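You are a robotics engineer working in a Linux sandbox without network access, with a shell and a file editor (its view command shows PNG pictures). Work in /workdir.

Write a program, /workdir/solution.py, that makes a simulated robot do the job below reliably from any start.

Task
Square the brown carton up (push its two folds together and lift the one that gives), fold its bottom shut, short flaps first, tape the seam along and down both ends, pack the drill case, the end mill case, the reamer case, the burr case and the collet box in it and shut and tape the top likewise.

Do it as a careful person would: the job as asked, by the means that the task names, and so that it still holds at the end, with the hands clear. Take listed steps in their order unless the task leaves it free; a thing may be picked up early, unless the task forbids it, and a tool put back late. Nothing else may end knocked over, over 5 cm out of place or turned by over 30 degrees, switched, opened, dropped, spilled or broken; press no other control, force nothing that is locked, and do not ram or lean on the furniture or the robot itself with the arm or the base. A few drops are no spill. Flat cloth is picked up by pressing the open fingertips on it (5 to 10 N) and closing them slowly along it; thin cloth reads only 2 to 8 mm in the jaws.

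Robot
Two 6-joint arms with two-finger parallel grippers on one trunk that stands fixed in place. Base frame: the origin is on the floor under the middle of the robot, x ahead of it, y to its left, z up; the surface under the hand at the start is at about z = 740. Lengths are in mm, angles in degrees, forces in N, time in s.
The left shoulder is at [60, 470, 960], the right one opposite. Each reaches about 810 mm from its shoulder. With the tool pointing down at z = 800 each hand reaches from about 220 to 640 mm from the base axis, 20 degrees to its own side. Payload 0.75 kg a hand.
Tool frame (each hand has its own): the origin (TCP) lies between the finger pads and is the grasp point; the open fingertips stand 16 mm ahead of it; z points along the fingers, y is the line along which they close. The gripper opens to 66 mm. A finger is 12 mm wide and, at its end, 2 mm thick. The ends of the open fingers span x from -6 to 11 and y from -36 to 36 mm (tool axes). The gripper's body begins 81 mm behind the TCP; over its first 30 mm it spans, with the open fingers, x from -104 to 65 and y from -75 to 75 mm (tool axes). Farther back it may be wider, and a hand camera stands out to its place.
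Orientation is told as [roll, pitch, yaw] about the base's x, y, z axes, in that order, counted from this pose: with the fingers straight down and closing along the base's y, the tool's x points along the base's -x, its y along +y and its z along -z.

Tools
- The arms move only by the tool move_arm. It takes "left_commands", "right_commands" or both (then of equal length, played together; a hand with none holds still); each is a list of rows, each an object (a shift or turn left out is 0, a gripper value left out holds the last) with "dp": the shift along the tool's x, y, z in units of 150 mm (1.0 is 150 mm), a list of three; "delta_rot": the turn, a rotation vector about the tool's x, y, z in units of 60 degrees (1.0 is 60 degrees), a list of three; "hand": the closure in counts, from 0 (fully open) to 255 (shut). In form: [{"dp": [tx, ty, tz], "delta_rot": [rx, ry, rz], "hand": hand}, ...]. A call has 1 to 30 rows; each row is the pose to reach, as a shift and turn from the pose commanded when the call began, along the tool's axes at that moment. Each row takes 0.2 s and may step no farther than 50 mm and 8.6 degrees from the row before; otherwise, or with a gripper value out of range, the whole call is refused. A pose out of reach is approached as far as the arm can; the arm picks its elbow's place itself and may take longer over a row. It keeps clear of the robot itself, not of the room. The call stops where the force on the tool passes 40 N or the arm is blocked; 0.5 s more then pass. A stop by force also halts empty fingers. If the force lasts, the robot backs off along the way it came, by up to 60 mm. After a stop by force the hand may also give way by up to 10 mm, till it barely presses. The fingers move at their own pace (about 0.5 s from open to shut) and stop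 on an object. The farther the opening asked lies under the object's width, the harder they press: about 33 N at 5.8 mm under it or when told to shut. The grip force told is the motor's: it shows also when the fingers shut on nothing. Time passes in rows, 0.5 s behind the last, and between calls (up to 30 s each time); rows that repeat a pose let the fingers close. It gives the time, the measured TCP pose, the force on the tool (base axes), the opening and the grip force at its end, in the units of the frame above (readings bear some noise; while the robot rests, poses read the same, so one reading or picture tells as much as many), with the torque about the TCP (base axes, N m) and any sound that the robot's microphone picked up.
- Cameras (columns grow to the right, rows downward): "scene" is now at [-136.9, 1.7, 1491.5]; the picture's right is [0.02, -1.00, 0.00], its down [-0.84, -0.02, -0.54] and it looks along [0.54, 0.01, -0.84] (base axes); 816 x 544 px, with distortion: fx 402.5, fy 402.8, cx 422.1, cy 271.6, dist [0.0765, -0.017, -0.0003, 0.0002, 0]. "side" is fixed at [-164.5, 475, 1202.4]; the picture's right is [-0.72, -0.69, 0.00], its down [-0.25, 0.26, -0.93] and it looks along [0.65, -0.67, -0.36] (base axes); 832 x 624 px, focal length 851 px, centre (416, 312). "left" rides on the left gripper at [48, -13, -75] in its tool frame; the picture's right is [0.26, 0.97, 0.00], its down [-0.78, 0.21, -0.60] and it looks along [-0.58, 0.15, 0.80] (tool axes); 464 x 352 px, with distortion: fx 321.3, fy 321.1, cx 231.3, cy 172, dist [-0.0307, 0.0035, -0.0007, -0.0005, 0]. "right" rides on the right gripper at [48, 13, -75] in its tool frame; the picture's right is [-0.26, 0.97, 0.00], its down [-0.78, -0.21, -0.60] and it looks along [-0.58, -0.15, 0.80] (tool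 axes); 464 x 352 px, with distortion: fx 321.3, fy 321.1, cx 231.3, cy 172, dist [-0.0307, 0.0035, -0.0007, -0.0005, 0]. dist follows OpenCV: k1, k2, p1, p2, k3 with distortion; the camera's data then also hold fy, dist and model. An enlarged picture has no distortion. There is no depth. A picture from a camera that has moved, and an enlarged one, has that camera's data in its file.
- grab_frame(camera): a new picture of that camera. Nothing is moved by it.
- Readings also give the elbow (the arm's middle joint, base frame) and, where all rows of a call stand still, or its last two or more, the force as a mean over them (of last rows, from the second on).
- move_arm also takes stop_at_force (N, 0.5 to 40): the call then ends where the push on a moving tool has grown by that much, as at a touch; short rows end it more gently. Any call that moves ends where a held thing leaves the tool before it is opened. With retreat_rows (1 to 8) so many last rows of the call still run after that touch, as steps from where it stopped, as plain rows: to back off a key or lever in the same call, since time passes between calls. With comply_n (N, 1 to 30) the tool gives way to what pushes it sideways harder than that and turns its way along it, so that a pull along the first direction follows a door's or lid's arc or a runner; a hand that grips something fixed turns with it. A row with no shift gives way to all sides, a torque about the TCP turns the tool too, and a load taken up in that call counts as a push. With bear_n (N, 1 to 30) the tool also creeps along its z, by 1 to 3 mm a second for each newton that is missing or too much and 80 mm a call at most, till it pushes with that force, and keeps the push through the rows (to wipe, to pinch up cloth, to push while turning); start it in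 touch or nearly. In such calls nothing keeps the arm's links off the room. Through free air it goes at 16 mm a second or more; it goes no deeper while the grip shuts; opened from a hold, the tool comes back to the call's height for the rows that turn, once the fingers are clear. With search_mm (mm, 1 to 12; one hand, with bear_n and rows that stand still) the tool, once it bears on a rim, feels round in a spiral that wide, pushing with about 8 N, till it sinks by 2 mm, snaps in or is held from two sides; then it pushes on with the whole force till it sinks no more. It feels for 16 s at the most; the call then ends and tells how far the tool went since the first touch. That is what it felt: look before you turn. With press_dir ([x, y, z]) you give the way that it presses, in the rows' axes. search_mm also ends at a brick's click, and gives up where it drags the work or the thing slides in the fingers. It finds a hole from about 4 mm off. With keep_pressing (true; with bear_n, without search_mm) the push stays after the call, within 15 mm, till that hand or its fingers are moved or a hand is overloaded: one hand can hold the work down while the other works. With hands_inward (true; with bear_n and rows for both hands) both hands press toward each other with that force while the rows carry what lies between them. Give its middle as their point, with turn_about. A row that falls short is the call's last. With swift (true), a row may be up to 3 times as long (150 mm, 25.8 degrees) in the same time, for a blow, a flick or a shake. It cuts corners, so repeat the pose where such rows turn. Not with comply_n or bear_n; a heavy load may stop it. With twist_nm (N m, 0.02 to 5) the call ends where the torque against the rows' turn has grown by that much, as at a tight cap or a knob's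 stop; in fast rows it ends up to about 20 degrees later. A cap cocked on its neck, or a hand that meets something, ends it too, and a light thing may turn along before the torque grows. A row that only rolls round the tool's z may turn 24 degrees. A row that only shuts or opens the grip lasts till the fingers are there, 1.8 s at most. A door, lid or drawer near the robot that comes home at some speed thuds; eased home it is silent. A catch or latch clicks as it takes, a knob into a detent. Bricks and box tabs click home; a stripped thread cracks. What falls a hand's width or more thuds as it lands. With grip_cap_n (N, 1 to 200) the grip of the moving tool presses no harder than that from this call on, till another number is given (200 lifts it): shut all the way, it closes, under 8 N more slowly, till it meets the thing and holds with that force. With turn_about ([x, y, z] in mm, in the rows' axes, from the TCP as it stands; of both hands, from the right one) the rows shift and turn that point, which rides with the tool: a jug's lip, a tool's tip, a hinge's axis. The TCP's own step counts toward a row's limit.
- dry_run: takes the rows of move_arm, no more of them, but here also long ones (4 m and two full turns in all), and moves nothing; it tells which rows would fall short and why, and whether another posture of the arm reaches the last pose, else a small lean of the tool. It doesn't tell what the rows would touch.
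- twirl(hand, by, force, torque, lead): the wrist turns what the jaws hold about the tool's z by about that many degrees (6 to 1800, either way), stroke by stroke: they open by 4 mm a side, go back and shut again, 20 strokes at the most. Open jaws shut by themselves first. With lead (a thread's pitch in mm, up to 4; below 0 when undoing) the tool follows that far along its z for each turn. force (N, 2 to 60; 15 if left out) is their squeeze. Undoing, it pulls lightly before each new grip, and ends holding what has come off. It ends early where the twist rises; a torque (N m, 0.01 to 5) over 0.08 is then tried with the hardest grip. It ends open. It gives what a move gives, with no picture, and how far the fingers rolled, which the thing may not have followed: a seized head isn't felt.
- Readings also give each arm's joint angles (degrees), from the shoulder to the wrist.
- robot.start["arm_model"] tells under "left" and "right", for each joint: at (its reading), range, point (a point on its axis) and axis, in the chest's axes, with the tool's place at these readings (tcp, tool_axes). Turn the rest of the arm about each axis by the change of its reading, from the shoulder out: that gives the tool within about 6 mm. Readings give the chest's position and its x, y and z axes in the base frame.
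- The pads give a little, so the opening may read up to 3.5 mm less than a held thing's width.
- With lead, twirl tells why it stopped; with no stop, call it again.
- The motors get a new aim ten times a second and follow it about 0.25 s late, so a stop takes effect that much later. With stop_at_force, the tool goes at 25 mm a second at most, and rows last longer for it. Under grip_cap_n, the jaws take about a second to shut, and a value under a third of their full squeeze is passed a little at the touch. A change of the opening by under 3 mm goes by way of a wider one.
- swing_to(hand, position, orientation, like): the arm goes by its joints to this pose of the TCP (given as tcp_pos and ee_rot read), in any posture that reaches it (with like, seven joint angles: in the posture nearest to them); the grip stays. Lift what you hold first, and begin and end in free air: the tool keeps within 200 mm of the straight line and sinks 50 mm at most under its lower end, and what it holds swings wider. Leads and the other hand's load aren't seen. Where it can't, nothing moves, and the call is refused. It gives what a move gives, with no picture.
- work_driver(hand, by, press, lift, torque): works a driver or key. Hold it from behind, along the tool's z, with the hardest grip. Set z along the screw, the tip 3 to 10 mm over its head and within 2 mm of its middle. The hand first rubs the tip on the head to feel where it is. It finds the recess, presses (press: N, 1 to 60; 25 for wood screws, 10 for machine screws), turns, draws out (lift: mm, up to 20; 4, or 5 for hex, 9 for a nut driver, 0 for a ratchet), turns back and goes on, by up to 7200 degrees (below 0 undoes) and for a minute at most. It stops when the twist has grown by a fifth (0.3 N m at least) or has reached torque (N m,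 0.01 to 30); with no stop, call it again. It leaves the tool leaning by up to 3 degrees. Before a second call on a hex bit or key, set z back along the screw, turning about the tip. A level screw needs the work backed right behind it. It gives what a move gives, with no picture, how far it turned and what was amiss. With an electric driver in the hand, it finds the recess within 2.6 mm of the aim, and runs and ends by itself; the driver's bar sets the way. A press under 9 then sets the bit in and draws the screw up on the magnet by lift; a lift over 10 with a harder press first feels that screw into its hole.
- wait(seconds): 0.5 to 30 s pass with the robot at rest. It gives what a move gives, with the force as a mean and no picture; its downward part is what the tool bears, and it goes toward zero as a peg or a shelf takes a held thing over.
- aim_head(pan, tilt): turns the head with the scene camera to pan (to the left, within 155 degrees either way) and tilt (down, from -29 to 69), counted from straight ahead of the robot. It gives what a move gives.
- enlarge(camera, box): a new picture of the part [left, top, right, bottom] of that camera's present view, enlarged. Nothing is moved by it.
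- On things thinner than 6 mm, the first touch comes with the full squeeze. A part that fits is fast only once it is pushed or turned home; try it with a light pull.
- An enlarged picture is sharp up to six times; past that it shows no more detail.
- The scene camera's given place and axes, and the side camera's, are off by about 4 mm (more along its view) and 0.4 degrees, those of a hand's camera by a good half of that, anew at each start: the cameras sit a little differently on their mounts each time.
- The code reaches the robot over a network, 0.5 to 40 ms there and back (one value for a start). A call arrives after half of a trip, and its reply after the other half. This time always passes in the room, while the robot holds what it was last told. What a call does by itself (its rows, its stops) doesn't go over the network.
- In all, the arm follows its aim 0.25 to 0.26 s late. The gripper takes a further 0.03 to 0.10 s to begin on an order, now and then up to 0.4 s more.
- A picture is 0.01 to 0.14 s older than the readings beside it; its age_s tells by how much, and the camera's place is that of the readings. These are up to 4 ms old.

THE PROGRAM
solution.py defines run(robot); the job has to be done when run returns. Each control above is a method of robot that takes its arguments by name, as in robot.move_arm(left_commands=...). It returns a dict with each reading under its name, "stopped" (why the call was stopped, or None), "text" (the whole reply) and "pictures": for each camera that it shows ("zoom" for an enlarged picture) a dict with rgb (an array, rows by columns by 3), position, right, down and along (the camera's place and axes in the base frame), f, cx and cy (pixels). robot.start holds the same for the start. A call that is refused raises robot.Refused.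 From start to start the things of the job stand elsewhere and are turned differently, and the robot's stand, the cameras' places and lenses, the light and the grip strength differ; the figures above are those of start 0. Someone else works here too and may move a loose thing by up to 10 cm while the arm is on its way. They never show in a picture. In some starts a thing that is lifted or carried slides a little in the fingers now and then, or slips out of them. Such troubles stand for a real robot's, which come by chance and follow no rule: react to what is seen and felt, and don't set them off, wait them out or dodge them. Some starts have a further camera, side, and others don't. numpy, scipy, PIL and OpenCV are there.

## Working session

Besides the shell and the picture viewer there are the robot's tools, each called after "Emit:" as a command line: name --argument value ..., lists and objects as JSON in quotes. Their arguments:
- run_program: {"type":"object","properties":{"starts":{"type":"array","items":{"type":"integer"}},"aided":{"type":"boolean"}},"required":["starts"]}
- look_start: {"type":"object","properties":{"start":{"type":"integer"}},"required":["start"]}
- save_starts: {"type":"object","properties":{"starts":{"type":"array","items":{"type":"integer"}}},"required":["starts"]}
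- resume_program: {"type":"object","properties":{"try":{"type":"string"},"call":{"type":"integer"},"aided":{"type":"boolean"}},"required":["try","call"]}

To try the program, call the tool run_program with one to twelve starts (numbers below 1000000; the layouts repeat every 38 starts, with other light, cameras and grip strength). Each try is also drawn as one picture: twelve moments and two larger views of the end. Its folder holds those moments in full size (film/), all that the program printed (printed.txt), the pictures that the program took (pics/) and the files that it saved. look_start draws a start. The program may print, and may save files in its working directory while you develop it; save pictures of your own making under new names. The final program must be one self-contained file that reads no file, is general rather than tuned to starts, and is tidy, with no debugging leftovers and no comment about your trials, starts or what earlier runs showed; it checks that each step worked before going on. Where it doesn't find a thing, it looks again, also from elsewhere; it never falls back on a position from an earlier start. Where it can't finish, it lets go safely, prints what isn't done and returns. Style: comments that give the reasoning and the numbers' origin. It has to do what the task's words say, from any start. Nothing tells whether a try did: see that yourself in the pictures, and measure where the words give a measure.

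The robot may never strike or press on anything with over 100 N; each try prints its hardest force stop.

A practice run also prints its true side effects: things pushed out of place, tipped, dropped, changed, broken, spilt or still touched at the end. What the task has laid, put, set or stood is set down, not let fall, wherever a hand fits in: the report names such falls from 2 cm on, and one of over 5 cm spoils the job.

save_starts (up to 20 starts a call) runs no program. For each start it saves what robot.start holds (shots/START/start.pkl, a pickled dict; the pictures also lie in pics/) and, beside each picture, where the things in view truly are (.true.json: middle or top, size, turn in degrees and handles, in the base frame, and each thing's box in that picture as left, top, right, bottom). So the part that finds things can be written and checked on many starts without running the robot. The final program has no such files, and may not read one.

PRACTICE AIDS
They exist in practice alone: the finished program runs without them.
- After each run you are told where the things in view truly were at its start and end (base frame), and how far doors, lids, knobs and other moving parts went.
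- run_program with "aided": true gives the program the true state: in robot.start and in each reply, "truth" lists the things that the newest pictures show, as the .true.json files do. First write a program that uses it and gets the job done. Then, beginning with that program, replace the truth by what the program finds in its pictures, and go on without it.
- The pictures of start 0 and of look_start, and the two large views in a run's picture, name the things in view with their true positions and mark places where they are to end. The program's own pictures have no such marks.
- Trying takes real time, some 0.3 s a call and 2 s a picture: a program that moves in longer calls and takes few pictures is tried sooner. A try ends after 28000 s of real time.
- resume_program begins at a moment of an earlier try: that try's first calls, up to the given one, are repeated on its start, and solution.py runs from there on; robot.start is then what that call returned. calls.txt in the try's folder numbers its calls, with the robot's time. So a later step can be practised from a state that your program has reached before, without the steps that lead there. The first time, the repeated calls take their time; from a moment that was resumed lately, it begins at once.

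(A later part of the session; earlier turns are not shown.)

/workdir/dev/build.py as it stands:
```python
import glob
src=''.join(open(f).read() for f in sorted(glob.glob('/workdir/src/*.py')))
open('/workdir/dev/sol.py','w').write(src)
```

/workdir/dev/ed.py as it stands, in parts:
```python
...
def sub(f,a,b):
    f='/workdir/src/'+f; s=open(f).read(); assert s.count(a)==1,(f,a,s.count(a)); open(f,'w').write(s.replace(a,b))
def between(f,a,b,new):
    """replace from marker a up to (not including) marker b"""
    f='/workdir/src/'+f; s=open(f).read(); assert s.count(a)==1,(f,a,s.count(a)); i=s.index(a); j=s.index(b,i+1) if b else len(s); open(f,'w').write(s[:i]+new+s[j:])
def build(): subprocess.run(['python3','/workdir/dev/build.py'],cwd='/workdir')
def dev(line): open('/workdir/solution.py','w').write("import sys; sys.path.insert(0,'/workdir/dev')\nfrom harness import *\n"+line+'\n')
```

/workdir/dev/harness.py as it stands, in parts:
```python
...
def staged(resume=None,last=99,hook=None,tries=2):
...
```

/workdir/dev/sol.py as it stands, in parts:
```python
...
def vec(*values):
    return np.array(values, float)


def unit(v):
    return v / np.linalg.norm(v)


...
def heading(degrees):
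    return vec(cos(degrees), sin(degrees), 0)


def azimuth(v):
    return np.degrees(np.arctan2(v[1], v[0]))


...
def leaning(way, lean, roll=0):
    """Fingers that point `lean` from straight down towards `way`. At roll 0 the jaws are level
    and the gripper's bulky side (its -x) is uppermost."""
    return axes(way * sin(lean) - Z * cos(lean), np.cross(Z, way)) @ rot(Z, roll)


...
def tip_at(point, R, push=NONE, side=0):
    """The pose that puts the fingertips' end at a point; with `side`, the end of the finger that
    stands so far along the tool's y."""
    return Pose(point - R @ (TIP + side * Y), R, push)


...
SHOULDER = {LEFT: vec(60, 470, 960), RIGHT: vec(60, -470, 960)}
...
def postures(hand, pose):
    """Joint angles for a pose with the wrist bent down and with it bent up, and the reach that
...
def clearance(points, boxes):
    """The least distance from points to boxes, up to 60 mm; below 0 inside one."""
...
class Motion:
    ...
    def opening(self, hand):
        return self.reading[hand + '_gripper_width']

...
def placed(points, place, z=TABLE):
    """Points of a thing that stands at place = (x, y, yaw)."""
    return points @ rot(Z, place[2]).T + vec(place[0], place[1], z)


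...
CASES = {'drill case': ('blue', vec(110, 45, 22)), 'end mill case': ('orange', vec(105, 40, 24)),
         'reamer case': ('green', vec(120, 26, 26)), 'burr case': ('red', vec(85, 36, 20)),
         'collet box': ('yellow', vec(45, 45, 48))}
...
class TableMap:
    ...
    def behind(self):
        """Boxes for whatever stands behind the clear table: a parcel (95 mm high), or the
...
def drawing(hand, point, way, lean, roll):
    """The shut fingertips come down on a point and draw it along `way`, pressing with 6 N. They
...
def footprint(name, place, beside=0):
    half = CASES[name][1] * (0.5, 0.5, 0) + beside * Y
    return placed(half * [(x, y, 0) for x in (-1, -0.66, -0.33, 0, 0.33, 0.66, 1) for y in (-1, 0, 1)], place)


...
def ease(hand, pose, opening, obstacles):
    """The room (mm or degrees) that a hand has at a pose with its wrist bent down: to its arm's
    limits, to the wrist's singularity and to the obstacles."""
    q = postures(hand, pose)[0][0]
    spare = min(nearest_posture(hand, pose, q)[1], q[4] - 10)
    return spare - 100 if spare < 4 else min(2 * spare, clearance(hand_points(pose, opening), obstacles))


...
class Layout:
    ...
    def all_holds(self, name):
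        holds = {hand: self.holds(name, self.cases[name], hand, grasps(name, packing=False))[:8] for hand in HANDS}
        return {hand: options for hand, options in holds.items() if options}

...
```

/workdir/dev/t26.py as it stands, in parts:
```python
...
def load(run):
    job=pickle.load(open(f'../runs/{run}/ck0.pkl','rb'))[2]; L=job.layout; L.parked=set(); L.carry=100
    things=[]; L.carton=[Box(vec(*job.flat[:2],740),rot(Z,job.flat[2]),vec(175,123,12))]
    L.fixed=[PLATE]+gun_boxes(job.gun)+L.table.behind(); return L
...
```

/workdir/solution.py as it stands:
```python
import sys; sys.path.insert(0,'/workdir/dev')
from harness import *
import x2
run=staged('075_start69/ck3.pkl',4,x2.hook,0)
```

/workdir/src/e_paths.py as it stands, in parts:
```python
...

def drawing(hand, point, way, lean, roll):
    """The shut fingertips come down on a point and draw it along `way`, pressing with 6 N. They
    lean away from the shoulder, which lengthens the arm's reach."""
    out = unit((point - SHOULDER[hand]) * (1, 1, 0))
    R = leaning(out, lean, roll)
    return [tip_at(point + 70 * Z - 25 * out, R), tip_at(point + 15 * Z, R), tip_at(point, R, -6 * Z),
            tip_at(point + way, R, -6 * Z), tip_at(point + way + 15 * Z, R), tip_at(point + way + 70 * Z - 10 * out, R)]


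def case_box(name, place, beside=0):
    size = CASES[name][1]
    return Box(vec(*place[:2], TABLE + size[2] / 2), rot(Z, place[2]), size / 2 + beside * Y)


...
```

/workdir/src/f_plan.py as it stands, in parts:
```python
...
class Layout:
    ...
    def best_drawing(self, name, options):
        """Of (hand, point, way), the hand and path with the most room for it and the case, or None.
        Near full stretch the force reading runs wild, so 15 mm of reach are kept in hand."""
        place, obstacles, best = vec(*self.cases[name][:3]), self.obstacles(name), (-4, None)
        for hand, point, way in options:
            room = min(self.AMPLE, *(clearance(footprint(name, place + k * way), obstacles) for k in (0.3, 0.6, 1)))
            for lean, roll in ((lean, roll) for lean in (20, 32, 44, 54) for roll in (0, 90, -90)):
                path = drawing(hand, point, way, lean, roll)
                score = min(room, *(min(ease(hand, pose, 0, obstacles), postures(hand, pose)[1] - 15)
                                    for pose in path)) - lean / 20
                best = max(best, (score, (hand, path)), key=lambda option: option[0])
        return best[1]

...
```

```bash
cd /workdir && sed -n 331,700p src/g_job.py; cat dev/harness.py dev/ed.py dev/t26.py dev/m.sh
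```

```text
        motion.rest(*HANDS)
        self.carton = FOLDING
        self.look()

    def fold_short_flaps(self, off_wall):
        """Bend the short flaps in, press them down inside, and pinch each till it stands `off_wall`
        degrees from its wall. The crease springs back by 57 degrees from there, and a short flap
        that stays over 5 degrees up would jam the long ones with its edges."""
        motion = self.motion
        carton = self.approach(self.look, lambda carton: by_hand(short_flaps(carton)), {LEFT: 56, RIGHT: 56})
        way = short_flaps(carton)
        motion.both(way[1], step=15)
        motion.settle(*HANDS)
        motion.both(*way[2:], step=8)
        for _ in range(2):
            depths = {hand: carton.height - 3 - tip_of(motion.pose(hand))[2] for hand in HANDS}
            if min(depths.values()) < 15:
                raise Trouble('a short flap did not go down inside')
            motion.pinch({hand: 3.5 + depth * sin(off_wall) / cos(off_wall) for hand, depth in depths.items()}, 15)
        motion.call('wait', seconds=1)
        motion.pinch({LEFT: 56, RIGHT: 56}, 200)
        motion.both(*([short_flap(carton, hand, *how) for hand in HANDS] for how in ((40, 0), (25, 55), (-25, 85))),
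                    step=15)
        motion.rest(*HANDS)
        if min(self.look(flaps=(90, 90) + carton.flaps[2:]).flaps[:2]) < 70:
            raise Trouble('a short flap has not stayed down')

    def fold_long_flaps(self):
        """Bend both long flaps in at once; the left hand then keeps them down alone."""
        motion = self.motion

        def first(carton):
            return min(0, min(carton.flaps[2:]) - 25) if min(carton.flaps[2:]) < -20 else 0

        def route(carton):
            near = long_flaps(carton, first(carton), gap=20, beyond=40)
            return ([[shifted(pose, 50 * Z) for pose in near], near,
                     long_flaps(carton, first(carton), gap=20 if first(carton) == 0 else 0)]
                    + [long_flaps(carton, angle) for angle in (0, 45, 90)] + [long_flaps(carton, 90, roll=0)])

        carton = self.carton = self.approach(self.look, lambda carton: by_hand(route(carton)), {LEFT: 60, RIGHT: 0})
        motion.both(*route(carton)[1:3])
        motion.settle(*HANDS)
        pushes = motion.bend(partial(long_flaps, carton), np.arange(90, first(carton), -10)[::-1], vec(4, 4))
        motion.move(LEFT, *(long_flaps(carton, 90, pushes + 3, roll=roll)[0] for roll in (-40, -20, 0)), turn=4)
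        if tip_of(motion.pose(LEFT))[2] > carton.height + 14:
            raise Trouble('the long flaps did not go down')
        motion.lift(RIGHT, 80 * Z + 40 * carton.across)
        motion.rest(RIGHT)
        self.look(flaps=(90,) * 4)

    # The tape gun

    def fetch_gun(self):
        motion = self.motion
        self.gun = self.approach(lambda: self.look_at_gun(self.gun), lambda place: {
            RIGHT: [shifted(on_gun(place), height * Z) for height in (110, 0)]}, {RIGHT: 50})
        pose = on_gun(self.gun)
        motion.move(RIGHT, shifted(pose, 40 * Z))
        motion.settle(RIGHT)
        motion.move(RIGHT, pose, step=10)
        motion.grip({RIGHT: 0}, grip_cap_n=200)
        if not 17 < motion.opening(RIGHT) < 28:
            raise Trouble(f'the gun\'s handle is not squarely in the jaws ({motion.opening(RIGHT)} mm)')
        self.grip = gun_grip(50)
        motion.arms[RIGHT].load = GUN_WEIGHT, self.grip.R.T @ vec(80, 10, 0)
        motion.move(RIGHT, shifted(pose, 40 * Z), step=8)
        motion.move(RIGHT, shifted(pose, 110 * Z))

    def roller(self):
        """Where the gun's roller is: along the seam, and over the rim."""
        pose = self.motion.pose(RIGHT)
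        point = pose.p + pose.R @ self.grip.R.T @ (ROLLER - self.grip.p) - self.carton.rim
        return point @ self.carton.along, point[2]

    def roll(self, *way, step=6):
        self.motion.move(RIGHT, *(gunning(self.carton, self.grip, *how) for how in way), step=step, turn=3)

    def look_at_grip(self):
        motion = self.motion
        pose = motion.pose(RIGHT)
        grip = find_grip(self.eyes.view(pose.p - 40 * Z, 500), pose, self.grip)
        if grip is None or not 17 < motion.opening(RIGHT) < 28:
            raise Trouble('the gun is not squarely in the hand')
        self.grip = grip

    def steady_carton(self):
        """The left fingertips press on the far long flap, beside the gun's way."""
        motion, carton = self.motion, self.carton
        press = tip_at(carton.rim + 10 * carton.along - 55 * carton.across + 2 * Z,
                       leaning(-heading(carton.yaw - 55), 40, -90))
        motion.lift(LEFT, 30 * Z + 10 * carton.along)
        motion.move(LEFT, shifted(press, 35 * Z), jaw=0)
        motion.move(LEFT, press, press._replace(push=-12 * Z), step=10)

    def lay_strip(self, halfway):
        """Press the tape on 58 mm down the right end, and roll up, along the seam and down the
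        left end. The roller's radius is 14 mm. The tape sticks only where the roller bears on
        it, so the push turns slowly round each edge. Tape rips as it runs off the roll, and snaps
        at a gap, but also where it meets the other strip halfway down an end. Tells whether the
        strip stayed whole."""
        motion = self.motion
        self.roll(BEFORE_END, step=20)
        self.look_at_grip()
        self.roll((-145, -55, 282), step=20)
        motion.settle(RIGHT)
        motion.heard = ''
        self.roll((-135, -58, 282), (-116, -58, 282), (-116, -58, 282, (7, 0)), (-116, -30, 282, (7, 2)))
        whole, motion.heard = motion.heard.endswith('rip'), ''
        # The first edge is felt, since the handle may have slid in the jaws: the roller's middle
        # is about as far over the rim as it has gone ahead of the wall.
        self.roll((-116, -16, 282, (6, 3)), step=3)
        wall = self.roller()[0]
        for level in range(-12, 40, 4):
            self.roll((-116, level, 282, (6, 2)))
            ahead = self.roller()[0] - wall
            if ahead > 4:
                break
        else:
            raise Trouble('the roller did not come to the first edge')
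        for level in level - min(ahead, 14) + vec(15, 20, 25):
            self.roll((-115, level, 282, (5, 2)), (-109, level + 4, 281, (4, 0)), (-101, level + 2, 280, (3, -4)),
                      (-88, level, 279, (3, -7)), (-80, level, 279, (3, -7)), step=3)
            if self.roller()[0] > -80:
                break
        else:
            raise Trouble('the roller did not get over the first edge')
        self.roll((-20, level, 276, (3, -8)))
        level = self.roller()[1]
        halfway()
        self.roll(*((along, level, tilt, (3, -8)) for along, tilt in ((20, 262), (45, 235), (65, 208))))
        # The far edge is felt: the roller drops over it.
        level = self.roller()[1]
        for along in range(69, 140, 4):
            self.roll((along, level, 208, (3, -8)))
            if self.roller()[1] < level - 7:
                break
        else:
            raise Trouble('the roller did not drop over the far edge')
        self.roll(*((along, level - down, 208, (push, -6)) for down, push in ((8, 1), (14, -1), (20, -3))), step=3)
        whole = whole and 'snap' not in motion.heard
        self.roll((along, level - 58, 208, (-3.5, -6)), step=3)
        # Tilted and drawn away, the gun cuts the tape.
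        along, height = self.roller()
        self.roll((along + 10, height, 222), (along + 45, height + 5, 250))
        self.roll((150, 60, 255), step=20)
        return whole

    def tape(self):
        """Once the tape holds the flaps, the left hand leaves the seam. A strip that has a gap
        gets another on top."""
        motion = self.motion
        motion.travel({RIGHT: postures(RIGHT, gunning(self.carton, self.grip, *BEFORE_END))[0][0]})
        for halfway in (self.steady_carton, lambda: None, lambda: None):
            whole = self.lay_strip(halfway)
            self.roll((0, 70, 275), (-130, 40, 280), step=20)
            if whole:
                motion.lift(LEFT, 40 * Z)
                motion.rest(LEFT)
                return
        raise Trouble('the tape did not run in one piece')

    def return_gun(self):
        motion, pose = self.motion, on_gun(self.gun)
        motion.travel({RIGHT: postures(RIGHT, shifted(pose, 110 * Z))[0][0]})
        motion.move(RIGHT, shifted(pose, 40 * Z))
        motion.settle(RIGHT)
        motion.move(RIGHT, shifted(pose, 12 * Z), step=5)
        motion.arms[RIGHT].load = 0.0, NONE
        motion.move(RIGHT, pose, step=3)
        motion.grip({RIGHT: 50})
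        self.grip = None
        motion.lift(RIGHT, 30 * Z - 50 * pose.R[:, 2])
        motion.rest(RIGHT)
        self.look_at_gun(self.gun)

    def seal(self, off_wall):
        if moved(FOLDING, self.look(), 25) or abs(self.carton.skew) > 8:
            self.set_straight()
        if max(self.carton.flaps[2:]) < 25:         # else the long flaps cover the short ones
            self.fold_short_flaps(off_wall)
        self.fold_long_flaps()
        self.fetch_gun()
        self.tape()
        self.return_gun()
        carton = self.look()
        if min(carton.flaps[2:]) < 80 or not shows_tape(self.eyes.view(carton.rim, 400), carton):
            raise Trouble('the seam is not taped shut from end to end')

    def turn_over(self):
        """Turn the carton onto its taped bottom, at the place for packing."""
        motion, high = self.motion, vec(*(FOLDING.rim + PACKING.rim)[:2] / 2, TABLE + 175)

        def route(carton):
            middle, yaw = carton.rim - DEPTH / 2 * Z, carton.yaw
            way = [turning_over(middle + 120 * Z, yaw, 180, gap=60), turning_over(middle, yaw, 180, gap=25),
                   turning_over(middle, yaw, 180), turning_over(middle, yaw, 180, 10),
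                   turning_over(vec(*middle[:2], high[2]), yaw, 180, 10)]
            way += [turning_over(high, np.interp(roll, [120, 180], [PACKING.yaw, yaw]), roll, 10)
                    for roll in range(160, -1, -20)]
            return way + [turning_over(PACKING.rim - 8 * Z, PACKING.yaw, 0, 10)]

        way = route(self.approach(self.look, lambda carton: by_hand(route(carton)), {LEFT: 60, RIGHT: 0}))
        motion.both(way[1])
        motion.settle(*HANDS)
        motion.both(*way[2:4], step=8)
        motion.both(*way[4:], step=12, turn=4)
        self.leave(PACKING.rim - DEPTH / 2 * Z, PACKING.yaw)
        self.carton = PACKING
        self.look(flaps=(0,) * 4)

    def leave(self, middle, yaw):
        self.motion.both(turning_over(middle, yaw, 0, 10), step=6)
        self.motion.both(*(turning_over(middle + 4 * Z, yaw, 0, gap=gap) for gap in (3, 25)), step=8)
        self.motion.both(turning_over(middle + 180 * Z, yaw, 0, gap=45))
        self.motion.rest(*HANDS)

    def spread_long_flaps(self):
        """Bend the long flaps outward, so that a hand fits in. Each hand pushes the harder the
        more it trails, which keeps the two in balance and the carton in its place."""
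        motion = self.motion

        def route(carton):
            return ([spreading(carton, 0, gap=10, beyond=beyond) for beyond in (53, 0)]
                    + [spreading(carton, angle) for angle in range(0, 121, 15)])

        carton = self.approach(self.look, lambda carton: by_hand(route(carton)), {LEFT: 0, RIGHT: 64})
        motion.both(route(carton)[1])
        motion.bend(partial(spreading, carton), range(10, 116, 15), vec(4, 4))
        motion.call('wait', seconds=3)
        motion.both(*(spreading(carton, angle, gap=5) for angle in (100, 80, 60)),
                    spreading(carton, 30, gap=10, beyond=73), step=12)
        motion.rest(*HANDS)
        if max(self.look(flaps=PACKING.flaps).flaps[2:]) > -35:
            raise Trouble('the long flaps have not stayed spread')

    def set_straight(self):
        """Slide the carton between the hands to the place for folding. The two left fingertips
        also bring the short wall square to the line of the push. They hold it 35 mm under the
        rim, which keeps the left gripper over the robot's deck."""
        motion, goal = self.motion, FOLDING._replace(height=self.carton.height)

        def route(carton):
            middle, yaw = carton.rim - 35 * Z, carton.yaw
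            way = [turning_over(middle + 160 * Z, yaw, 0, gap=50), turning_over(middle, yaw, 0, gap=25),
                   turning_over(middle, yaw, 0), turning_over(middle, yaw, 0, 10)]
            return way + [turning_over(middle + k * (goal.rim - carton.rim), yaw + k * (goal.yaw - yaw), 0, 10)
                          for k in (0.25, 0.5, 0.75, 1)]

        way = route(self.approach(self.look, lambda carton: by_hand(route(carton)), {LEFT: 60, RIGHT: 0}))
        motion.both(way[1])
        motion.settle(*HANDS)
        motion.both(*way[2:], step=8, turn=3)
        self.leave(goal.rim - 35 * Z, goal.yaw)
        if moved(goal, self.look(x=goal.x, y=goal.y, yaw=goal.yaw, skew=0), 25) or abs(self.carton.skew) > 10:
            raise Trouble('the carton does not stand square in its place')

    # The whole

    def withdraw(self):
        """After a trouble: lay what is held back where it came from, and take the hands away."""
        motion = self.motion
        if motion.opening(RIGHT) < 10:
            self.grip, motion.arms[RIGHT].load = None, (0.0, NONE)
        if self.held:
            self.upset.add(self.held[0])
            self.held = self.held if motion.opening(self.held[1]) > 10 else None
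        for hand in (RIGHT, LEFT):
            loaded = hand == RIGHT and self.grip or self.held and hand == self.held[1]
            if not loaded and 4 < motion.opening(hand) < 50:
                motion.pinch({hand: motion.opening(hand) + 15}, 200)
            motion.back_out(hand)
        if self.grip:
            self.return_gun()
        if self.held:
            _, hand, path = self.held
            motion.travel({hand: postures(hand, path[-1])[0][0]})
            self.set_down(path[::-1], 16)

    def attempt(self, words, step, *arguments):
        """Try a step up to four times; tells whether it worked."""
        for _ in range(4):
            try:
                step(*arguments)
                return True
            except Trouble as trouble:
                print(f'Trying to {words}: {trouble}.')
            for _ in range(3):
                try:
                    self.withdraw()
                    break
                except Trouble as trouble:
                    print(f'Withdrawing: {trouble}.')
            else:
                break
        return False

    def steps(self):
        # In the packed carton the cases stop a short flap at 23 degrees from its wall.
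        return [('look over the table', self.survey), ('make room', self.clear_table),
                ('square the carton up', self.square_up),
                ('stand it bottom up', self.stand_up), ('fold and tape its bottom', self.seal, 19),
                ('turn it over', self.turn_over), ('spread its flaps', self.spread_long_flaps),
                *((f'pack the {name}', self.pack, name) for name in CASES),
                ('fold and tape its top', self.seal, 29)]


def run(robot):
    job = Job(robot)
    steps = job.steps()
    while steps and job.attempt(*steps[0]):
        del steps[0]
    print('Not done: ' + '; '.join(step[0] for step in steps) + '.' if steps else 'The carton is packed and sealed.')
"""dev only: logs truth, counts calls, saves checkpoints"""
import glob,sys,os,pickle,contextlib,traceback,time; sys.path.insert(0,'/workdir/dev')
import sol
from sol import *
np.set_printoptions(precision=1,suppress=True,linewidth=220)
class Spy:
    def __init__(s,robot,n=0,start=None):
        s.r=robot; s.n=n; s.start=start or robot.start; s.Refused=robot.Refused; s.now={}; s.truth={}; s.clock=0; s.watch=None; s.pics=[]; s.q=None
    def __getattr__(s,name):
        def f(**k):
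            s.n+=1; r=getattr(s.r,name)(**k); s.clock=r.get('clock',s.clock)
            if r.get('truth') and r.get('pictures'):
                t=r['truth']; s.now={x['name']:x for x in (t['things'] if isinstance(t,dict) else t)}; s.truth.update(s.now)
            if 'left_tcp_pos' in r: s.q={h:np.delete(r[h+'_joint angles'],2) for h in HANDS}
            if name=='enlarge': s.pics.append((s.n,{a:b for a,b in r['pictures']['zoom'].items() if a!='rgb'},dict(s.now),s.q))
            odd=[l for l in r['text'].split('\n') if 'heard' in l or 'reach' in l]
            if r.get('stopped') or any(set(l.replace(',','').split())-{'heard:','rip'} for l in odd): print(f'  [{s.n}] NOTE',' | '.join(odd)[:120],r.get('stopped') and r['stopped'][:100])
            if name=='move_arm' and s.watch: s.watch(r)
            return r
        return f
def angles(T):
    o={k.replace('brown carton ',''):v['now'] for k,v in T.items() if 'now' in v}; c=T.get('brown carton',{})
    return f"T {c.get('centre')} {c.get('yaw')} {c.get('tilt')} "+' '.join(''.join(w[0] for w in k.split())+'=%g'%v for k,v in sorted(o.items()))
def boxpose(now):
    T={k.replace('brown carton','').strip():v for k,v in now.items() if k.startswith('brown')}
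    th=[T[k]['now'] for k in ('left wall','right wall') if k in T]+[180-T[k]['now'] for k in ('back wall',) if k in T]
    th=th[0] if th else 90; d=vec(cos(th),0,sin(th)); e=vec(-sin(th),0,cos(th))
    W={'front':-75*d-2*Z,'back':75*d+2*Z,'left':-100*X+2*e,'right':100*X-2*e}; P=[];Q=[]
    for k,v in T.items():
        w=k.split()
        if k=='': P.append(W['front']);Q.append(v['centre'])
        elif w[-1]=='wall': P.append(W[w[0]]);Q.append(v['centre'])
        elif w[-1]=='flap': P.append(W[w[0]]+Y*(48 if w[0] in('front','back') else 45)*(1 if w[1]=='top' else -1));Q.append(v['pivot'])
    if len(P)<3: return None
    P=np.array(P,float);Q=np.array(Q,float); R=Rotation.align_vectors(Q-Q.mean(0),P-P.mean(0))[0].as_matrix()
    return Q.mean(0)-R@P.mean(0),R,th
def logged(fn):
    def run(robot):
        with open('log.txt','w',buffering=1) as f, contextlib.redirect_stdout(f):
            spy=Spy(robot)
            try: fn(spy)
            except Exception: traceback.print_exc(file=f)
            pickle.dump(spy.pics,open('pics.pkl','wb'))
    return run
def report(spy,job,tag):
    v=job.eyes.view(vec(420,-60,800),620); b=boxpose(spy.now); print(f'== [{spy.n}] {tag} t={spy.clock:.0f} cpu={time.process_time():.0f} heard',job.motion.heard[-60:]); job.motion.heard=''
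    print('   ',angles(spy.now)[2:]); 
    if b: print('    true',b[0],'yaw %.1f'%azimuth(b[1][:,0]),'up',b[1][:,1],'th',b[2],'| seen',np.array([*job.carton[:5],*job.carton.flaps]) if job.carton else job.lying if job.lying is not None else job.flat)
def save(spy,job,i):
    r=job.motion.robot; job.motion.robot=None; pickle.dump((spy.n,i,job,spy.truth),open(f'ck{i}.pkl','wb')); job.motion.robot=r
def staged(resume=None,last=99,hook=None,tries=2):
    @logged
    def run(spy):
        i=0
        if resume:
            spy.n,i,job,spy.truth=pickle.load(open(glob.glob('/workdir/runs/'+resume)[0],'rb')); job.motion.robot=spy; i+=1; [a.__dict__.setdefault('guessed',True) for a in job.motion.arms.values()]
        else: job=Job(spy)
        if hook: hook(spy,job)
        notes(spy,job,tries)
        for i,(words,*step) in list(enumerate(job.steps()))[i:last+1]:
            if not job.attempt(words,*step): report(spy,job,'FAILED'); return
            report(spy,job,f'{i} {words}'); save(spy,job,i)
    return run
def peek(spy,job,tag='',width=450):
    c=job.carton; m=job.motion; job.eyes.view(c.rim,width); b=boxpose(spy.now); F=lambda v:vec(v@c.along,v@c.across,v[2])
    A=angles(spy.now).split(); A=[a for a in A if '=' in a and 'w=' not in a]
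    print(f'[{spy.n}] {tag}',' '.join(A),'box',b and F(b[0]-c.rim+48*Z),b and '%.0f'%wrap(azimuth(b[1][:,0])-c.yaw,180),b and '%.0f'%np.degrees(np.arccos(min(1,abs(b[1][2,1])))),'lag',*[F(m.lag(h)) for h in HANDS],'F',*['%.0f'%np.linalg.norm(m.goal(h).push[:3]) for h in HANDS])
def stepwise(spy,job,when=lambda k:k.get('step',30)<=8):
    m=job.motion; follow=Motion.follow
    def f(self,paths,**k):
        if not when(k): return follow(self,paths,**k)
        for row in zip(*paths.values()): follow(self,{h:[p] for h,p in zip(paths,row)},**k); peek(spy,job)
    Motion.follow=f
def truegun(spy,job):
    g=spy.now.get('blue tape gun')
    if not g: return None
    P=job.motion.pose(RIGHT); G=P.R@job.grip.R.T; C=vec(*g['centre'])
    a=unit(G@vec(-93,-17.5,0)); d=unit(vec(*g['handles'][0])-C); return C,Rotation.from_rotvec(np.cross(a,d)).as_matrix()@G
def gunlog(spy,job):
    roll=Job.roll
    def f(self,*way,**k):
        roll(self,*way,**k); c=self.carton; self.eyes.view(c.rim+way[-1][0]*c.along+60*Z,420); t=truegun(spy,job); F=lambda v:vec(v@c.along,v@c.across,v[2])
        A=' '.join(a for a in angles(spy.now).split() if 'f=' in a); b=boxpose(spy.now)
        print(f'[{spy.n}]',np.array(way[-1][:3],float),'read',np.array(self.roller()),'true',t and F(t[0]+t[1]@ROLLER-c.rim),'w',self.motion.opening(RIGHT),'box',b and F(b[0]-c.rim+48*Z))
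    Job.roll=f

def griplog(spy,job):
    g=Motion.grip
    def f(self,jaws,**k):
        g(self,jaws,**k)
        if len(jaws)==2: peek(spy,job,'grip %s read %s'%(np.array(list(jaws.values())),[self.opening(h) for h in HANDS]))
    Motion.grip=f

class Enough(Exception): pass
def notes(spy,job,tries):
    """log sub-steps and troubles; give up after `tries` troubles in one step"""
    def wrapm(name):
        g=getattr(Job,name)
        if hasattr(g,'plain'): g=g.plain
        def f(self,*a):
            r=g(self,*a)
            if name=='lay_strip': print(f'  [{spy.n}] strip whole',r)
            elif name=='pick': print(f'  [{spy.n}] picked',a[0],a[1],tuple(np.round(a[2])),self.layout.cases[a[0]],'true',spy.truth.get(a[0],{}).get('centre'),'w',self.motion.opening(a[1]))
            elif name=='start_fold': print(f'  [{spy.n}] fold gave',r,a[1])
            elif name=='look_at_grip': print(f'  [{spy.n}] grip',self.grip.p,'%.0f'%np.degrees(np.arctan2(self.grip.R[0,2],-self.grip.R[2,2])))
            else: self.eyes.view(self.carton.rim,500); print(f'  [{spy.n}] {name}',angles(spy.now)[2:])
            return r
        f.plain=g; setattr(Job,name,f)
    for n in ('fold_short_flaps','fold_long_flaps','lay_strip','pick','look_at_grip','start_fold'): wrapm(n)
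    w=getattr(Job.withdraw,'plain',Job.withdraw); at=getattr(Job.attempt,'plain',Job.attempt); count=[0]
    def withdraw(self):
        report(spy,self,'TROUBLE') if self.eyes.white is not None else None
        count[0]+=1
        if count[0]>tries: raise Enough
        w(self)
    def attempt(self,words,step,*a):
        count[0]=0
        def traced(*a):
            try: step(*a)
            except Trouble:
                print('  at',' > '.join(f'{f.name}:{f.lineno}' for f in traceback.extract_tb(sys.exc_info()[2])[1:6])); raise
        try: return at(self,words,traced,*a)
        except Enough: return False
    withdraw.plain=w; attempt.plain=at; Job.withdraw=withdraw; Job.attempt=attempt
def sqlog(spy,job):
    m=job.motion; follow=Motion.follow
    def f(self,paths,**k):
        if k.get('step',30)>10: return follow(self,paths,**k)
        for row in zip(*paths.values()):
            follow(self,{h:[p] for h,p in zip(paths,row)},**k); job.eyes.view(vec(*job.flat[:2],780),620); b=boxpose(spy.now); c=spy.now.get('brown carton',{})
            print(f'[{spy.n}] th',b and b[2],'front',c.get('centre'),c.get('yaw'),c.get('tilt'),'tips',*[tip_of(m.pose(h)) for h in HANDS],'lag',*[m.lag(h) for h in HANDS],'F',*[np.array(m.reading[h+'_ft_force']) for h in HANDS],'%.0f'%np.linalg.norm(m.goal(RIGHT).push[:3]))
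    Motion.follow=f
def thlog(spy,job,limit=12):
    m=job.motion; follow=Motion.follow
    def f(self,paths,**k):
        if k.get('step',30)>limit: return follow(self,paths,**k)
        for row in zip(*paths.values()):
            follow(self,{h:[p] for h,p in zip(paths,row)},**k); job.eyes.view(vec(400,-130,820),620); b=boxpose(spy.now)
            if not b: print(f'[{spy.n}] none'); continue
            L=lambda p:(p-b[0])@b[1]
            print(f'[{spy.n}] t={spy.clock:.0f} th',b[2],'mid',b[0],'up',b[1][:,1],'tips in box',*[L(tip_of(m.pose(h))) for h in HANDS],'lag',*[m.lag(h) for h in HANDS],'%.0f'%np.linalg.norm(m.goal(RIGHT).push[:3]))
    Motion.follow=f

def longlog(spy,job):
    g=Job.fold_long_flaps
    def f(self):
        old=Motion.follow; stepwise(spy,job,lambda k:True)
        try: g(self)
        finally: Motion.follow=old
    Job.fold_long_flaps=f
def hooks(*hs): return lambda spy,job:[h(spy,job) for h in hs]
def within(name,when=lambda k:k.get('step',30)<=8,stop=False):
    def hook(spy,job):
        g=getattr(Job,name)
        def f(self,*a):
            old=Motion.follow; stepwise(spy,job,when)
            try: g(self,*a)
            finally: Motion.follow=old
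            if stop: report(spy,job,'STOP'); raise Enough
        setattr(Job,name,f)
    return hook
import subprocess
def sub(f,a,b):
    f='/workdir/src/'+f; s=open(f).read(); assert s.count(a)==1,(f,a,s.count(a)); open(f,'w').write(s.replace(a,b))
def between(f,a,b,new):
    """replace from marker a up to (not including) marker b"""
    f='/workdir/src/'+f; s=open(f).read(); assert s.count(a)==1,(f,a,s.count(a)); i=s.index(a); j=s.index(b,i+1) if b else len(s); open(f,'w').write(s[:i]+new+s[j:])
def build(): subprocess.run(['python3','/workdir/dev/build.py'],cwd='/workdir')
def dev(line): open('/workdir/solution.py','w').write("import sys; sys.path.insert(0,'/workdir/dev')\nfrom harness import *\n"+line+'\n')
from tv import *
from multiprocessing import Pool
def load(run):
    job=pickle.load(open(f'../runs/{run}/ck0.pkl','rb'))[2]; L=job.layout; L.parked=set(); L.carry=100
    things=[]; L.carton=[Box(vec(*job.flat[:2],740),rot(Z,job.flat[2]),vec(175,123,12))]
    L.fixed=[PLATE]+gun_boxes(job.gun)+L.table.behind(); return L
def play(L):
    out=[]
    for it in range(15):
        names=L.to_move()
        for n in names:
            m=L.parking(n)
            if m: L.cases[n]=m[2]; L.parked.add(n); out.append(f'{n[0]}{m[0][0].upper()}>'+','.join(str(int(v)) for v in m[2][:2])); break
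        else:
            for n in names:
                d=not L.all_holds(n) and L.drawing_near(n)
                if d:
                    w=d[1][3].p-d[1][2].p; L.cases[n]=vec(*L.cases[n][:3])+w; out.append(f'DRAW {n[0]}{d[0][0]} lean {np.degrees(np.arccos(-d[1][0].R[2,2])):.0f} {w[:2]}'); break
            else: break
    return ' '.join(out)+''.join(f' [{n}:{"WAY" if L.in_the_way(n) else ""}{L.packable(n,L.cases[n]):.0f}]' for n in CASES if L.in_the_way(n) or L.packable(n,L.cases[n])<0)
def one(a):
    run,ch=a; L=load(run); L.cases.update({k:vec(*v) for k,v in ch.items()}); t=time.time(); return f'{run} {ch} {play(L)} {time.time()-t:.0f}s'
if __name__=='__main__':
    print('\n'.join(Pool(2).map(one,[('075_start53',{}),('075_start54',{'burr case':(639,117,-94)}),('075_start66',{}),('075_start69',{}),('072_start45',{'burr case':(609,-13,-42)}),('072_start45',{'burr case':(650,0,90)}),('072_start39',{}),('072_start61',{})],1)))
#!/bin/bash
# m.sh RUN [cols]: only what is unusual
/workdir/dev/l.sh $1 400 | sed -E 's/np\.(float|int)64//g; s/ heard .*//; s/; the commanded pose.*//; s/ \(the readings.*//' | grep -vE '^ +\[[0-9]+\] (picked|fold gave True|strip whole True|NOTE heard: snap None)' | grep -vE '^== \[[0-9]+\] (0|2|3|5|6|7|8|9|10) ' | cut -c1-${2:-190}
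```

```bash
cd /workdir/dev && python3 - <<'EOF'
s=open('harness.py').read()
s=s.replace("""'w',self.motion.opening(a[1]))""","""'w',self.motion.opening(a[1]),'sunk %.1f'%self.sunk[2])""")
open('harness.py','w').write(s)
EOF
cat > t27.py <<'EOF'
from t26 import *
L=load('072_start45')
print([ (b.middle[0]-b.half[0],b.middle[1],b.half[2]) for b in L.table.behind() if -100<b.middle[1]<150 and b.half[2]<100])
for pl in ((609,-13,-42),(650,0,90),(640,-40,0)):
    L.cases['burr case']=vec(*pl); name='burr case'
    print(pl,{k:v for k,v in L.cases.items()},list(L.all_holds(name)))
    size=CASES[name][1]
    ends = placed(np.array([(k * (size[0] / 2 - 16), 0, size[2]) for k in (-1, 1)]), L.cases[name])
    obstacles=L.obstacles(name)
    for hand in HANDS:
        point = min(ends, key=lambda end: np.linalg.norm(end - SHOULDER[hand])); way=65 * heading(azimuth(SHOULDER[hand] - point))
        print(hand,point,'dist',np.linalg.norm((point-SHOULDER[hand])[:2]),'room',[clearance(footprint(name, vec(*pl) + k * way), obstacles) for k in (0.3, 0.6, 1)])
        for lean in (32,44,54,62,70):
          for roll in (0,90,-90):
            path=drawing(hand,point,way,lean,roll)
            print('  ',lean,roll,np.array([ease(hand,p,0,obstacles) for p in path]),np.array([postures(hand,p)[1] for p in path]))
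EOF
python3 t27.py 2>&1 | cut -c1-260
```

```text
[(np.float64(710.0), np.float64(-97.5), np.float64(95.0)), (np.float64(707.5), np.float64(-67.5), np.float64(95.0)), (np.float64(705.0), np.float64(-37.5), np.float64(95.0)), (np.float64(705.0), np.float64(-7.5), np.float64(95.0)), (np.float64(740.0), np.float
(609, -13, -42) {'drill case': array([448.8, 214.7,  15.6]), 'end mill case': array([309.1, 178.5,  82.6]), 'reamer case': array([506.4,  72.6,  95.7]), 'burr case': array([609., -13., -42.]), 'collet box': array([600.1, 309.8,  27.9])} []
left [589.3   4.7 760. ] dist 704.7268198535543 room [np.float64(-4.188762180519532), np.float64(-7.393929470308983), np.float64(-5.790288697509624)]
   32 0 [  3.8 -96.9 -98.4   4.9  12.3  22.5] [35.5 13.1 12.9 77.9 78.1 85.2]
   32 90 [  3.4  -9.9 -97.5   5.4  12.3  22.4] [38.2 15.7 15.4 80.4 80.7 87.9]
   32 -90 [  2.   -9.9 -97.5   5.4  12.3  22.4] [38.2 15.7 15.4 80.4 80.7 87.9]
   44 0 [   1.5  -13.4  -13.4 -104.8 -103.2  -98.4] [ 73.4  48.4  47.5 112.3 113.3 123.3]
   44 90 [   2.7   -7.1   -7.1 -105.4 -103.8  -99. ] [ 75.6  50.5  49.5 114.2 115.4 125.6]
   44 -90 [   2.7   -7.1   -7.1 -105.4 -103.8  -99. ] [ 75.6  50.5  49.5 114.2 115.4 125.6]
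   54 0 [-107.7 -108.3 -109.6 -105.  -105.  -105. ] [ 99.2  71.3  69.5 133.9 135.9 149.2]
   54 90 [-108.2 -108.9 -109.7 -103.6 -103.4 -103.8] [100.9  72.8  70.9 135.3 137.3 150.9]
   54 -90 [-108.2 -108.9 -109.7 -103.6 -103.4 -103.8] [100.9  72.8  70.9 135.3 137.3 150.9]
   62 0 [-105. -105. -105. -105. -105. -105.] [114.8  84.2  81.7 145.4 148.3 164.8]
   62 90 [-103.5 -103.6 -103.7 -104.2 -104.2 -104. ] [116.1  85.2  82.6 146.2 149.2 166. ]
   62 -90 [-103.5 -103.6 -103.7 -104.2 -104.2 -104. ] [116.1  85.2  82.6 146.2 149.2 166. ]
   70 0 [-105. -105. -105. -105. -105. -105.] [125.2  91.6  88.3 151.1 155.  174.9]
   70 90 [-104.2 -104.2 -104.3 -104.4 -104.4 -104.3] [125.9  92.   88.6 151.3 155.3 175.5]
   70 -90 [-104.2 -104.2 -104.3 -104.4 -104.4 -104.3] [125.9  92.   88.6 151.3 155.3 175.5]
right [589.3   4.7 760. ] dist 711.0105325729726 room [np.float64(21.705224379564136), np.float64(33.86008062036908), np.float64(32.80080373853033)]
   32 0 [  24.4 -100.2 -101.7   35.    38.3   48.1] [29.2  6.8  6.7 71.6 71.8 79. ]
   32 90 [  30.2  -98.9 -100.4   34.5   37.6   46.8] [31.9  9.4  9.1 74.1 74.4 81.7]
   32 -90 [  30.2  -98.9 -100.4   34.5   37.6   46.8] [31.9  9.4  9.1 74.1 74.4 81.7]
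   44 0 [  22.8   19.6   16.1 -103.7 -102.1  -97.4] [ 67.1  42.1  41.2 106.  107.1 117. ]
   44 90 [  21.5   20.2   16.6 -104.3 -102.7  -98. ] [ 69.4  44.2  43.2 108.  109.1 119.3]
   44 -90 [  21.5   20.2   16.6 -104.3 -102.7  -98. ] [ 69.4  44.2  43.2 108.  109.1 119.3]
   54 0 [-106.6 -107.  -108.2 -105.  -105.  -105.3] [ 92.9  65.   63.3 127.7 129.7 142.9]
   54 90 [-107.1 -107.6 -108.7 -103.5 -103.3 -104.7] [ 94.7  66.5  64.7 129.  131.1 144.7]
   54 -90 [-107.1 -107.6 -108.7 -103.5 -103.3 -104.7] [ 94.7  66.5  64.7 129.  131.1 144.7]
   62 0 [-105. -105. -105. -105. -105. -105.] [108.6  78.   75.5 139.3 142.1 158.5]
   62 90 [-103.4 -103.5 -103.6 -104.2 -104.1 -103.9] [109.8  79.   76.4 140.1 143.  159.7]
   62 -90 [-103.4 -103.5 -103.6 -104.2 -104.1 -103.9] [109.8  79.   76.4 140.1 143.  159.7]
   70 0 [-105. -105. -105. -105. -105. -105.] [119.   85.5  82.2 145.1 148.9 168.6]
   70 90 [-104.2 -104.2 -104.2 -104.4 -104.4 -104.3] [119.6  85.9  82.5 145.3 149.2 169.3]
   70 -90 [-104.2 -104.2 -104.2 -104.4 -104.4 -104.3] [119.6  85.9  82.5 145.3 149.2 169.3]
(650, 0, 90) {'drill case': array([448.8, 214.7,  15.6]), 'end mill case': array([309.1, 178.5,  82.6]), 'reamer case': array([506.4,  72.6,  95.7]), 'burr case': array([650.,   0.,  90.]), 'collet box': array([600.1, 309.8,  27.9])} []
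left [650.   26.5 760. ] dist 738.1004335454627 room [np.float64(-13.283098604266954), np.float64(-13.983802791466104), np.float64(-14.418662014223173)]
   32 0 [ -98.6 -120.2 -120.4  -13.8  -13.8  -12.5] [  2.3 -20.2 -20.4  44.6  44.8  52. ]
   32 90 [ -96.4 -117.7 -117.9  -13.5  -12.2   -1. ] [  4.9 -17.7 -17.9  47.   47.3  54.7]
   32 -90 [ -96.4 -117.7 -117.9  -13.5  -12.2   -1. ] [  4.9 -17.7 -17.9  47.   47.3  54.7]
   44 0 [ -14.9  -98.7 -100.5  -98.5  -97.1    0.3] [40.1 15.1 14.2 79.  80.  90. ]
   44 90 [-12.7 -98.1 -99.9 -99.2 -97.7  -0.8] [42.3 17.1 16.2 81.  82.  92.3]
   44 -90 [-13.2 -98.1 -99.9 -99.2 -97.7  -0.8] [42.3 17.1 16.2 81.  82.  92.3]
   54 0 [-101.3 -100.3 -101.3 -105.  -105.4 -109.5] [ 65.8  38.1  36.4 100.9 102.7 115.8]
   54 90 [-101.9 -100.9 -102.  -103.5 -104.9 -108.9] [ 67.6  39.6  37.9 102.3 104.2 117.6]
   54 -90 [-101.9 -100.9 -102.  -103.5 -104.9 -108.9] [ 67.6  39.6  37.9 102.3 104.2 117.6]
   62 0 [-105.  -105.6 -105.  -105.  -105.  -105. ] [ 81.5  51.2  48.8 112.7 115.4 131.4]
   62 90 [-104.2 -105.1 -104.2 -104.1 -104.  -103.7] [ 82.8  52.2  49.7 113.6 116.4 132.7]
   62 -90 [-104.2 -105.1 -104.2 -104.1 -104.  -103.7] [ 82.8  52.2  49.7 113.6 116.4 132.7]
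   70 0 [-105. -105. -105. -105. -105. -105.] [ 92.   59.   55.8 118.9 122.5 141.7]
   70 90 [-104.  -104.  -104.  -104.4 -104.3 -104.2] [ 92.7  59.4  56.1 119.2 122.9 142.4]
   70 -90 [-104.  -104.  -104.  -104.4 -104.3 -104.2] [ 92.7  59.4  56.1 119.2 122.9 142.4]
right [650.  -26.5 760. ] dist 738.1004335454627 room [np.float64(6.716901395733046), np.float64(18.433802791466093), np.float64(34.05633798577683)]
   32 0 [ -98.6 -120.2 -120.4   23.3   26.4   41.3] [  2.3 -20.2 -20.4  44.6  44.8  52. ]
   32 90 [ -96.4 -117.7 -117.9   24.2   27.4   42.3] [  4.9 -17.7 -17.9  47.   47.3  54.7]
   32 -90 [ -96.4 -117.7 -117.9   24.2   27.4   42.3] [  4.9 -17.7 -17.9  47.   47.3  54.7]
   44 0 [  29.7  -98.7 -100.5  -98.5  -97.1   14.2] [40.1 15.1 14.2 79.  80.  90. ]
   44 90 [ 30.4 -98.1 -99.9 -99.2 -97.7  12.9] [42.3 17.1 16.2 81.  82.  92.3]
   44 -90 [ 30.4 -98.1 -99.9 -99.2 -97.7  12.9] [42.3 17.1 16.2 81.  82.  92.3]
   54 0 [-101.3 -100.3 -101.3 -105.  -105.4 -109.5] [ 65.8  38.1  36.4 100.9 102.7 115.8]
   54 90 [-101.9 -100.9 -102.  -103.5 -104.9 -108.9] [ 67.6  39.6  37.9 102.3 104.2 117.6]
   54 -90 [-101.9 -100.9 -102.  -103.5 -104.9 -108.9] [ 67.6  39.6  37.9 102.3 104.2 117.6]
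   62 0 [-105.  -105.6 -105.  -105.  -105.  -105. ] [ 81.5  51.2  48.8 112.7 115.4 131.4]
   62 90 [-104.2 -105.1 -104.2 -104.1 -104.  -103.7] [ 82.8  52.2  49.7 113.6 116.4 132.7]
   62 -90 [-104.2 -105.1 -104.2 -104.1 -104.  -103.7] [ 82.8  52.2  49.7 113.6 116.4 132.7]
   70 0 [-105. -105. -105. -105. -105. -105.] [ 92.   59.   55.8 118.9 122.5 141.7]
   70 90 [-104.  -104.  -104.  -104.4 -104.3 -104.2] [ 92.7  59.4  56.1 119.2 122.9 142.4]
   70 -90 [-104.  -104.  -104.  -104.4 -104.3 -104.2] [ 92.7  59.4  56.1 119.2 122.9 142.4]
(640, -40, 0) {'drill case': array([448.8, 214.7,  15.6]), 'end mill case': array([309.1, 178.5,  82.6]), 'reamer case': array([506.4,  72.6,  95.7]), 'burr case': array([640., -40.,   0.]), 'collet box': array([600.1, 309.8,  27.9])} ['right']
left [613.5 -40.  760. ] dist 752.6368646299488 room [np.float64(36.84058110521437), np.float64(33.07291286843973), np.float64(15.454854780732887)]
   32 0 [-112.2 -134.8 -135.     0.1    0.1   13.1] [-12.2 -34.8 -35.   30.   30.2  37.6]
   32 90 [-109.5 -132.2 -132.5    2.7    6.2   11.7] [ -9.5 -32.2 -32.5  32.5  32.8  40.3]
   32 -90 [-109.5 -132.2 -132.5    4.6    6.2   11.7] [ -9.5 -32.2 -32.5  32.5  32.8  40.3]
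   44 0 [  -8.7 -108.8 -112.7   -3.8   -0.    12.4] [25.5  0.6 -0.3 64.5 65.5 75.5]
   44 90 [  -1.9 -106.2 -108.7  -96.1    0.4   10.5] [27.8  2.6  1.7 66.5 67.5 77.7]
   44 -90 [  11.7 -106.2 -108.7  -96.1    0.4   10.5] [27.8  2.6  1.7 66.5 67.5 77.7]
   54 0 [ -98.1  -98.3 -100.3 -106.9 -108.2 -108.1] [ 51.3  23.6  22.   86.5  88.3 101.3]
   54 90 [ -98.7  -98.  -100.1 -106.3 -107.6 -108.6] [ 53.   25.1  23.4  87.9  89.8 103. ]
   54 -90 [ -98.7  -98.  -100.1 -106.3 -107.6 -108.6] [ 53.   25.1  23.4  87.9  89.8 103. ]
   62 0 [-107.8 -109.5 -108.7 -105.  -105.  -105. ] [ 67.   36.8  34.5  98.5 101.1 116.9]
   62 90 [-107.2 -108.9 -108.1 -103.9 -103.9 -103.5] [ 68.3  37.8  35.4  99.3 102.  118.2]
   62 -90 [-107.2 -108.9 -108.1 -103.9 -103.9 -103.5] [ 68.3  37.8  35.4  99.3 102.  118.2]
   70 0 [-105. -105. -105. -105. -105. -105.] [ 77.6  44.7  41.6 104.8 108.3 127.3]
   70 90 [-103.9 -103.8 -103.8 -104.3 -104.3 -104.2] [ 78.3  45.1  42.  105.1 108.7 128. ]
   70 -90 [-103.9 -103.8 -103.8 -104.3 -104.3 -104.2] [ 78.3  45.1  42.  105.1 108.7 128. ]
right [613.5 -40.  760. ] dist 700.9010272499249 room [np.float64(37.89910712122753), np.float64(53.29821424245506), 60.0]
   32 0 [ 34.8   9.5 -96.8  31.8  35.   44.6] [39.3 17.  16.8 81.7 82.  89. ]
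   32 90 [35.9 11.1  8.  30.5 33.7 43.3] [42.  19.5 19.3 84.2 84.5 91.7]
   32 -90 [35.9 11.1  8.  30.5 33.7 43.3] [42.  19.5 19.3 84.2 84.5 91.7]
   44 0 [  18.8   17.9   15.2 -105.4 -103.9  -98.9] [ 77.2  52.2  51.3 116.1 117.2 127.1]
   44 90 [  17.5   16.5   13.8 -106.  -104.5  -99.5] [ 79.5  54.3  53.3 118.  119.2 129.4]
   44 -90 [  17.5   16.5   13.8 -106.  -104.5  -99.5] [ 79.5  54.3  53.3 118.  119.2 129.4]
   54 0 [-108.4 -109.2 -109.6 -105.  -105.  -105. ] [103.   75.1  73.3 137.7 139.7 153. ]
   54 90 [-108.9 -109.6 -109.  -103.7 -103.5 -103.2] [104.8  76.6  74.7 139.  141.1 154.8]
   54 -90 [-108.9 -109.6 -109.  -103.7 -103.5 -103.2] [104.8  76.6  74.7 139.  141.1 154.8]
   62 0 [-105. -105. -105. -105. -105. -105.] [118.7  88.   85.4 149.2 152.1 168.6]
   62 90 [-103.6 -103.7 -103.8 -104.2 -104.2 -104. ] [119.9  88.9  86.3 150.  153.  169.8]
   62 -90 [-103.6 -103.7 -103.8 -104.2 -104.2 -104. ] [119.9  88.9  86.3 150.  153.  169.8]
   70 0 [-105. -105. -105. -105. -105. -105.] [129.   95.4  92.  154.8 158.7 178.6]
   70 90 [-104.2 -104.2 -104.3 -104.4 -104.4 -104.3] [129.7  95.8  92.3 155.  159.  179.3]
   70 -90 [-104.2 -104.2 -104.3 -104.4 -104.4 -104.3] [129.7  95.8  92.3 155.  159.  179.3]
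```

```bash
cd /workdir/dev && python3 - <<'EOF'
from ed import *
between('e_paths.py','def drawing(','def case_box','''def drawing(hand, point, way, lean, roll):
    """The shut fingertips come down on a point and draw it along `way`, pressing with 6 N. They
    lean away from the shoulder, which lengthens the arm's reach, and follow the forearm as it
    steepens, which keeps the wrist off its singularity."""
    out = unit((point - SHOULDER[hand]) * (1, 1, 0))
    first, last = (leaning(out, angle, roll) for angle in (lean, lean + 0.2 * way @ out))
    return [tip_at(point + 70 * Z - 15 * out, first), tip_at(point + 15 * Z, first), tip_at(point, first, -6 * Z),
            tip_at(point + way, last, -6 * Z), tip_at(point + way + 15 * Z, last), tip_at(point + way + 70 * Z, last)]


''')
sub('f_plan.py','for lean in (20, 32, 44, 54) for roll','for lean in (20, 30, 38, 44, 48) for roll')
build()
EOF
sed -i "s/('072_start45',{'burr case':(650,0,90)})/('072_start45',{'burr case':(650,0,90)}),('072_start45',{'burr case':(635,0,90)})/" t26.py; time python3 t26.py
```

```text
075_start53 {} cL>590,190 eL>500,160 bL>425,175 rR>575,-715 dR>470,-760 13s
075_start54 {'burr case': (639, 117, -94)} eL>485,265 dL>410,265 rL>335,250 DRAW bl lean 30 [-53.8  30.2] bL>590,295 23s
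075_start66 {} eL>560,160 bL>305,190 cL>485,190 dR>485,-580 rR>290,-670 [end mill case:-0] 18s
075_start69 {} cL>470,190 eL>290,190 dR>290,-625 bR>590,-610 rR>560,-760 19s
072_start45 {'burr case': (609, -13, -42)} rL>575,205 DRAW br lean 44 [-45.9 -41.2] bL>440,310 7s
072_start45 {'burr case': (650, 0, 90)} rL>575,205 [burr case:-251] 4s
072_start45 {'burr case': (635, 0, 90)} rL>575,205 DRAW br lean 48 [-27.9 -56.2] DRAW br lean 30 [-50.2 -35.4] bR>560,-655 9s
072_start39 {} eL>575,250 cL>590,145 bL>500,265 dL>425,250 rR>575,-655 11s
072_start61 {} bL>575,205 eL>500,205 dL>425,205 cL>575,130 rR>395,-760 8s
real	0m59.764s
user	1m51.721s
sys	0m0.196s
```

```bash
cd /workdir/dev && python3 - <<'EOF'
from ed import *
dev("run=staged(None,99,None,2)")
EOF
```

```text
(no output)
```

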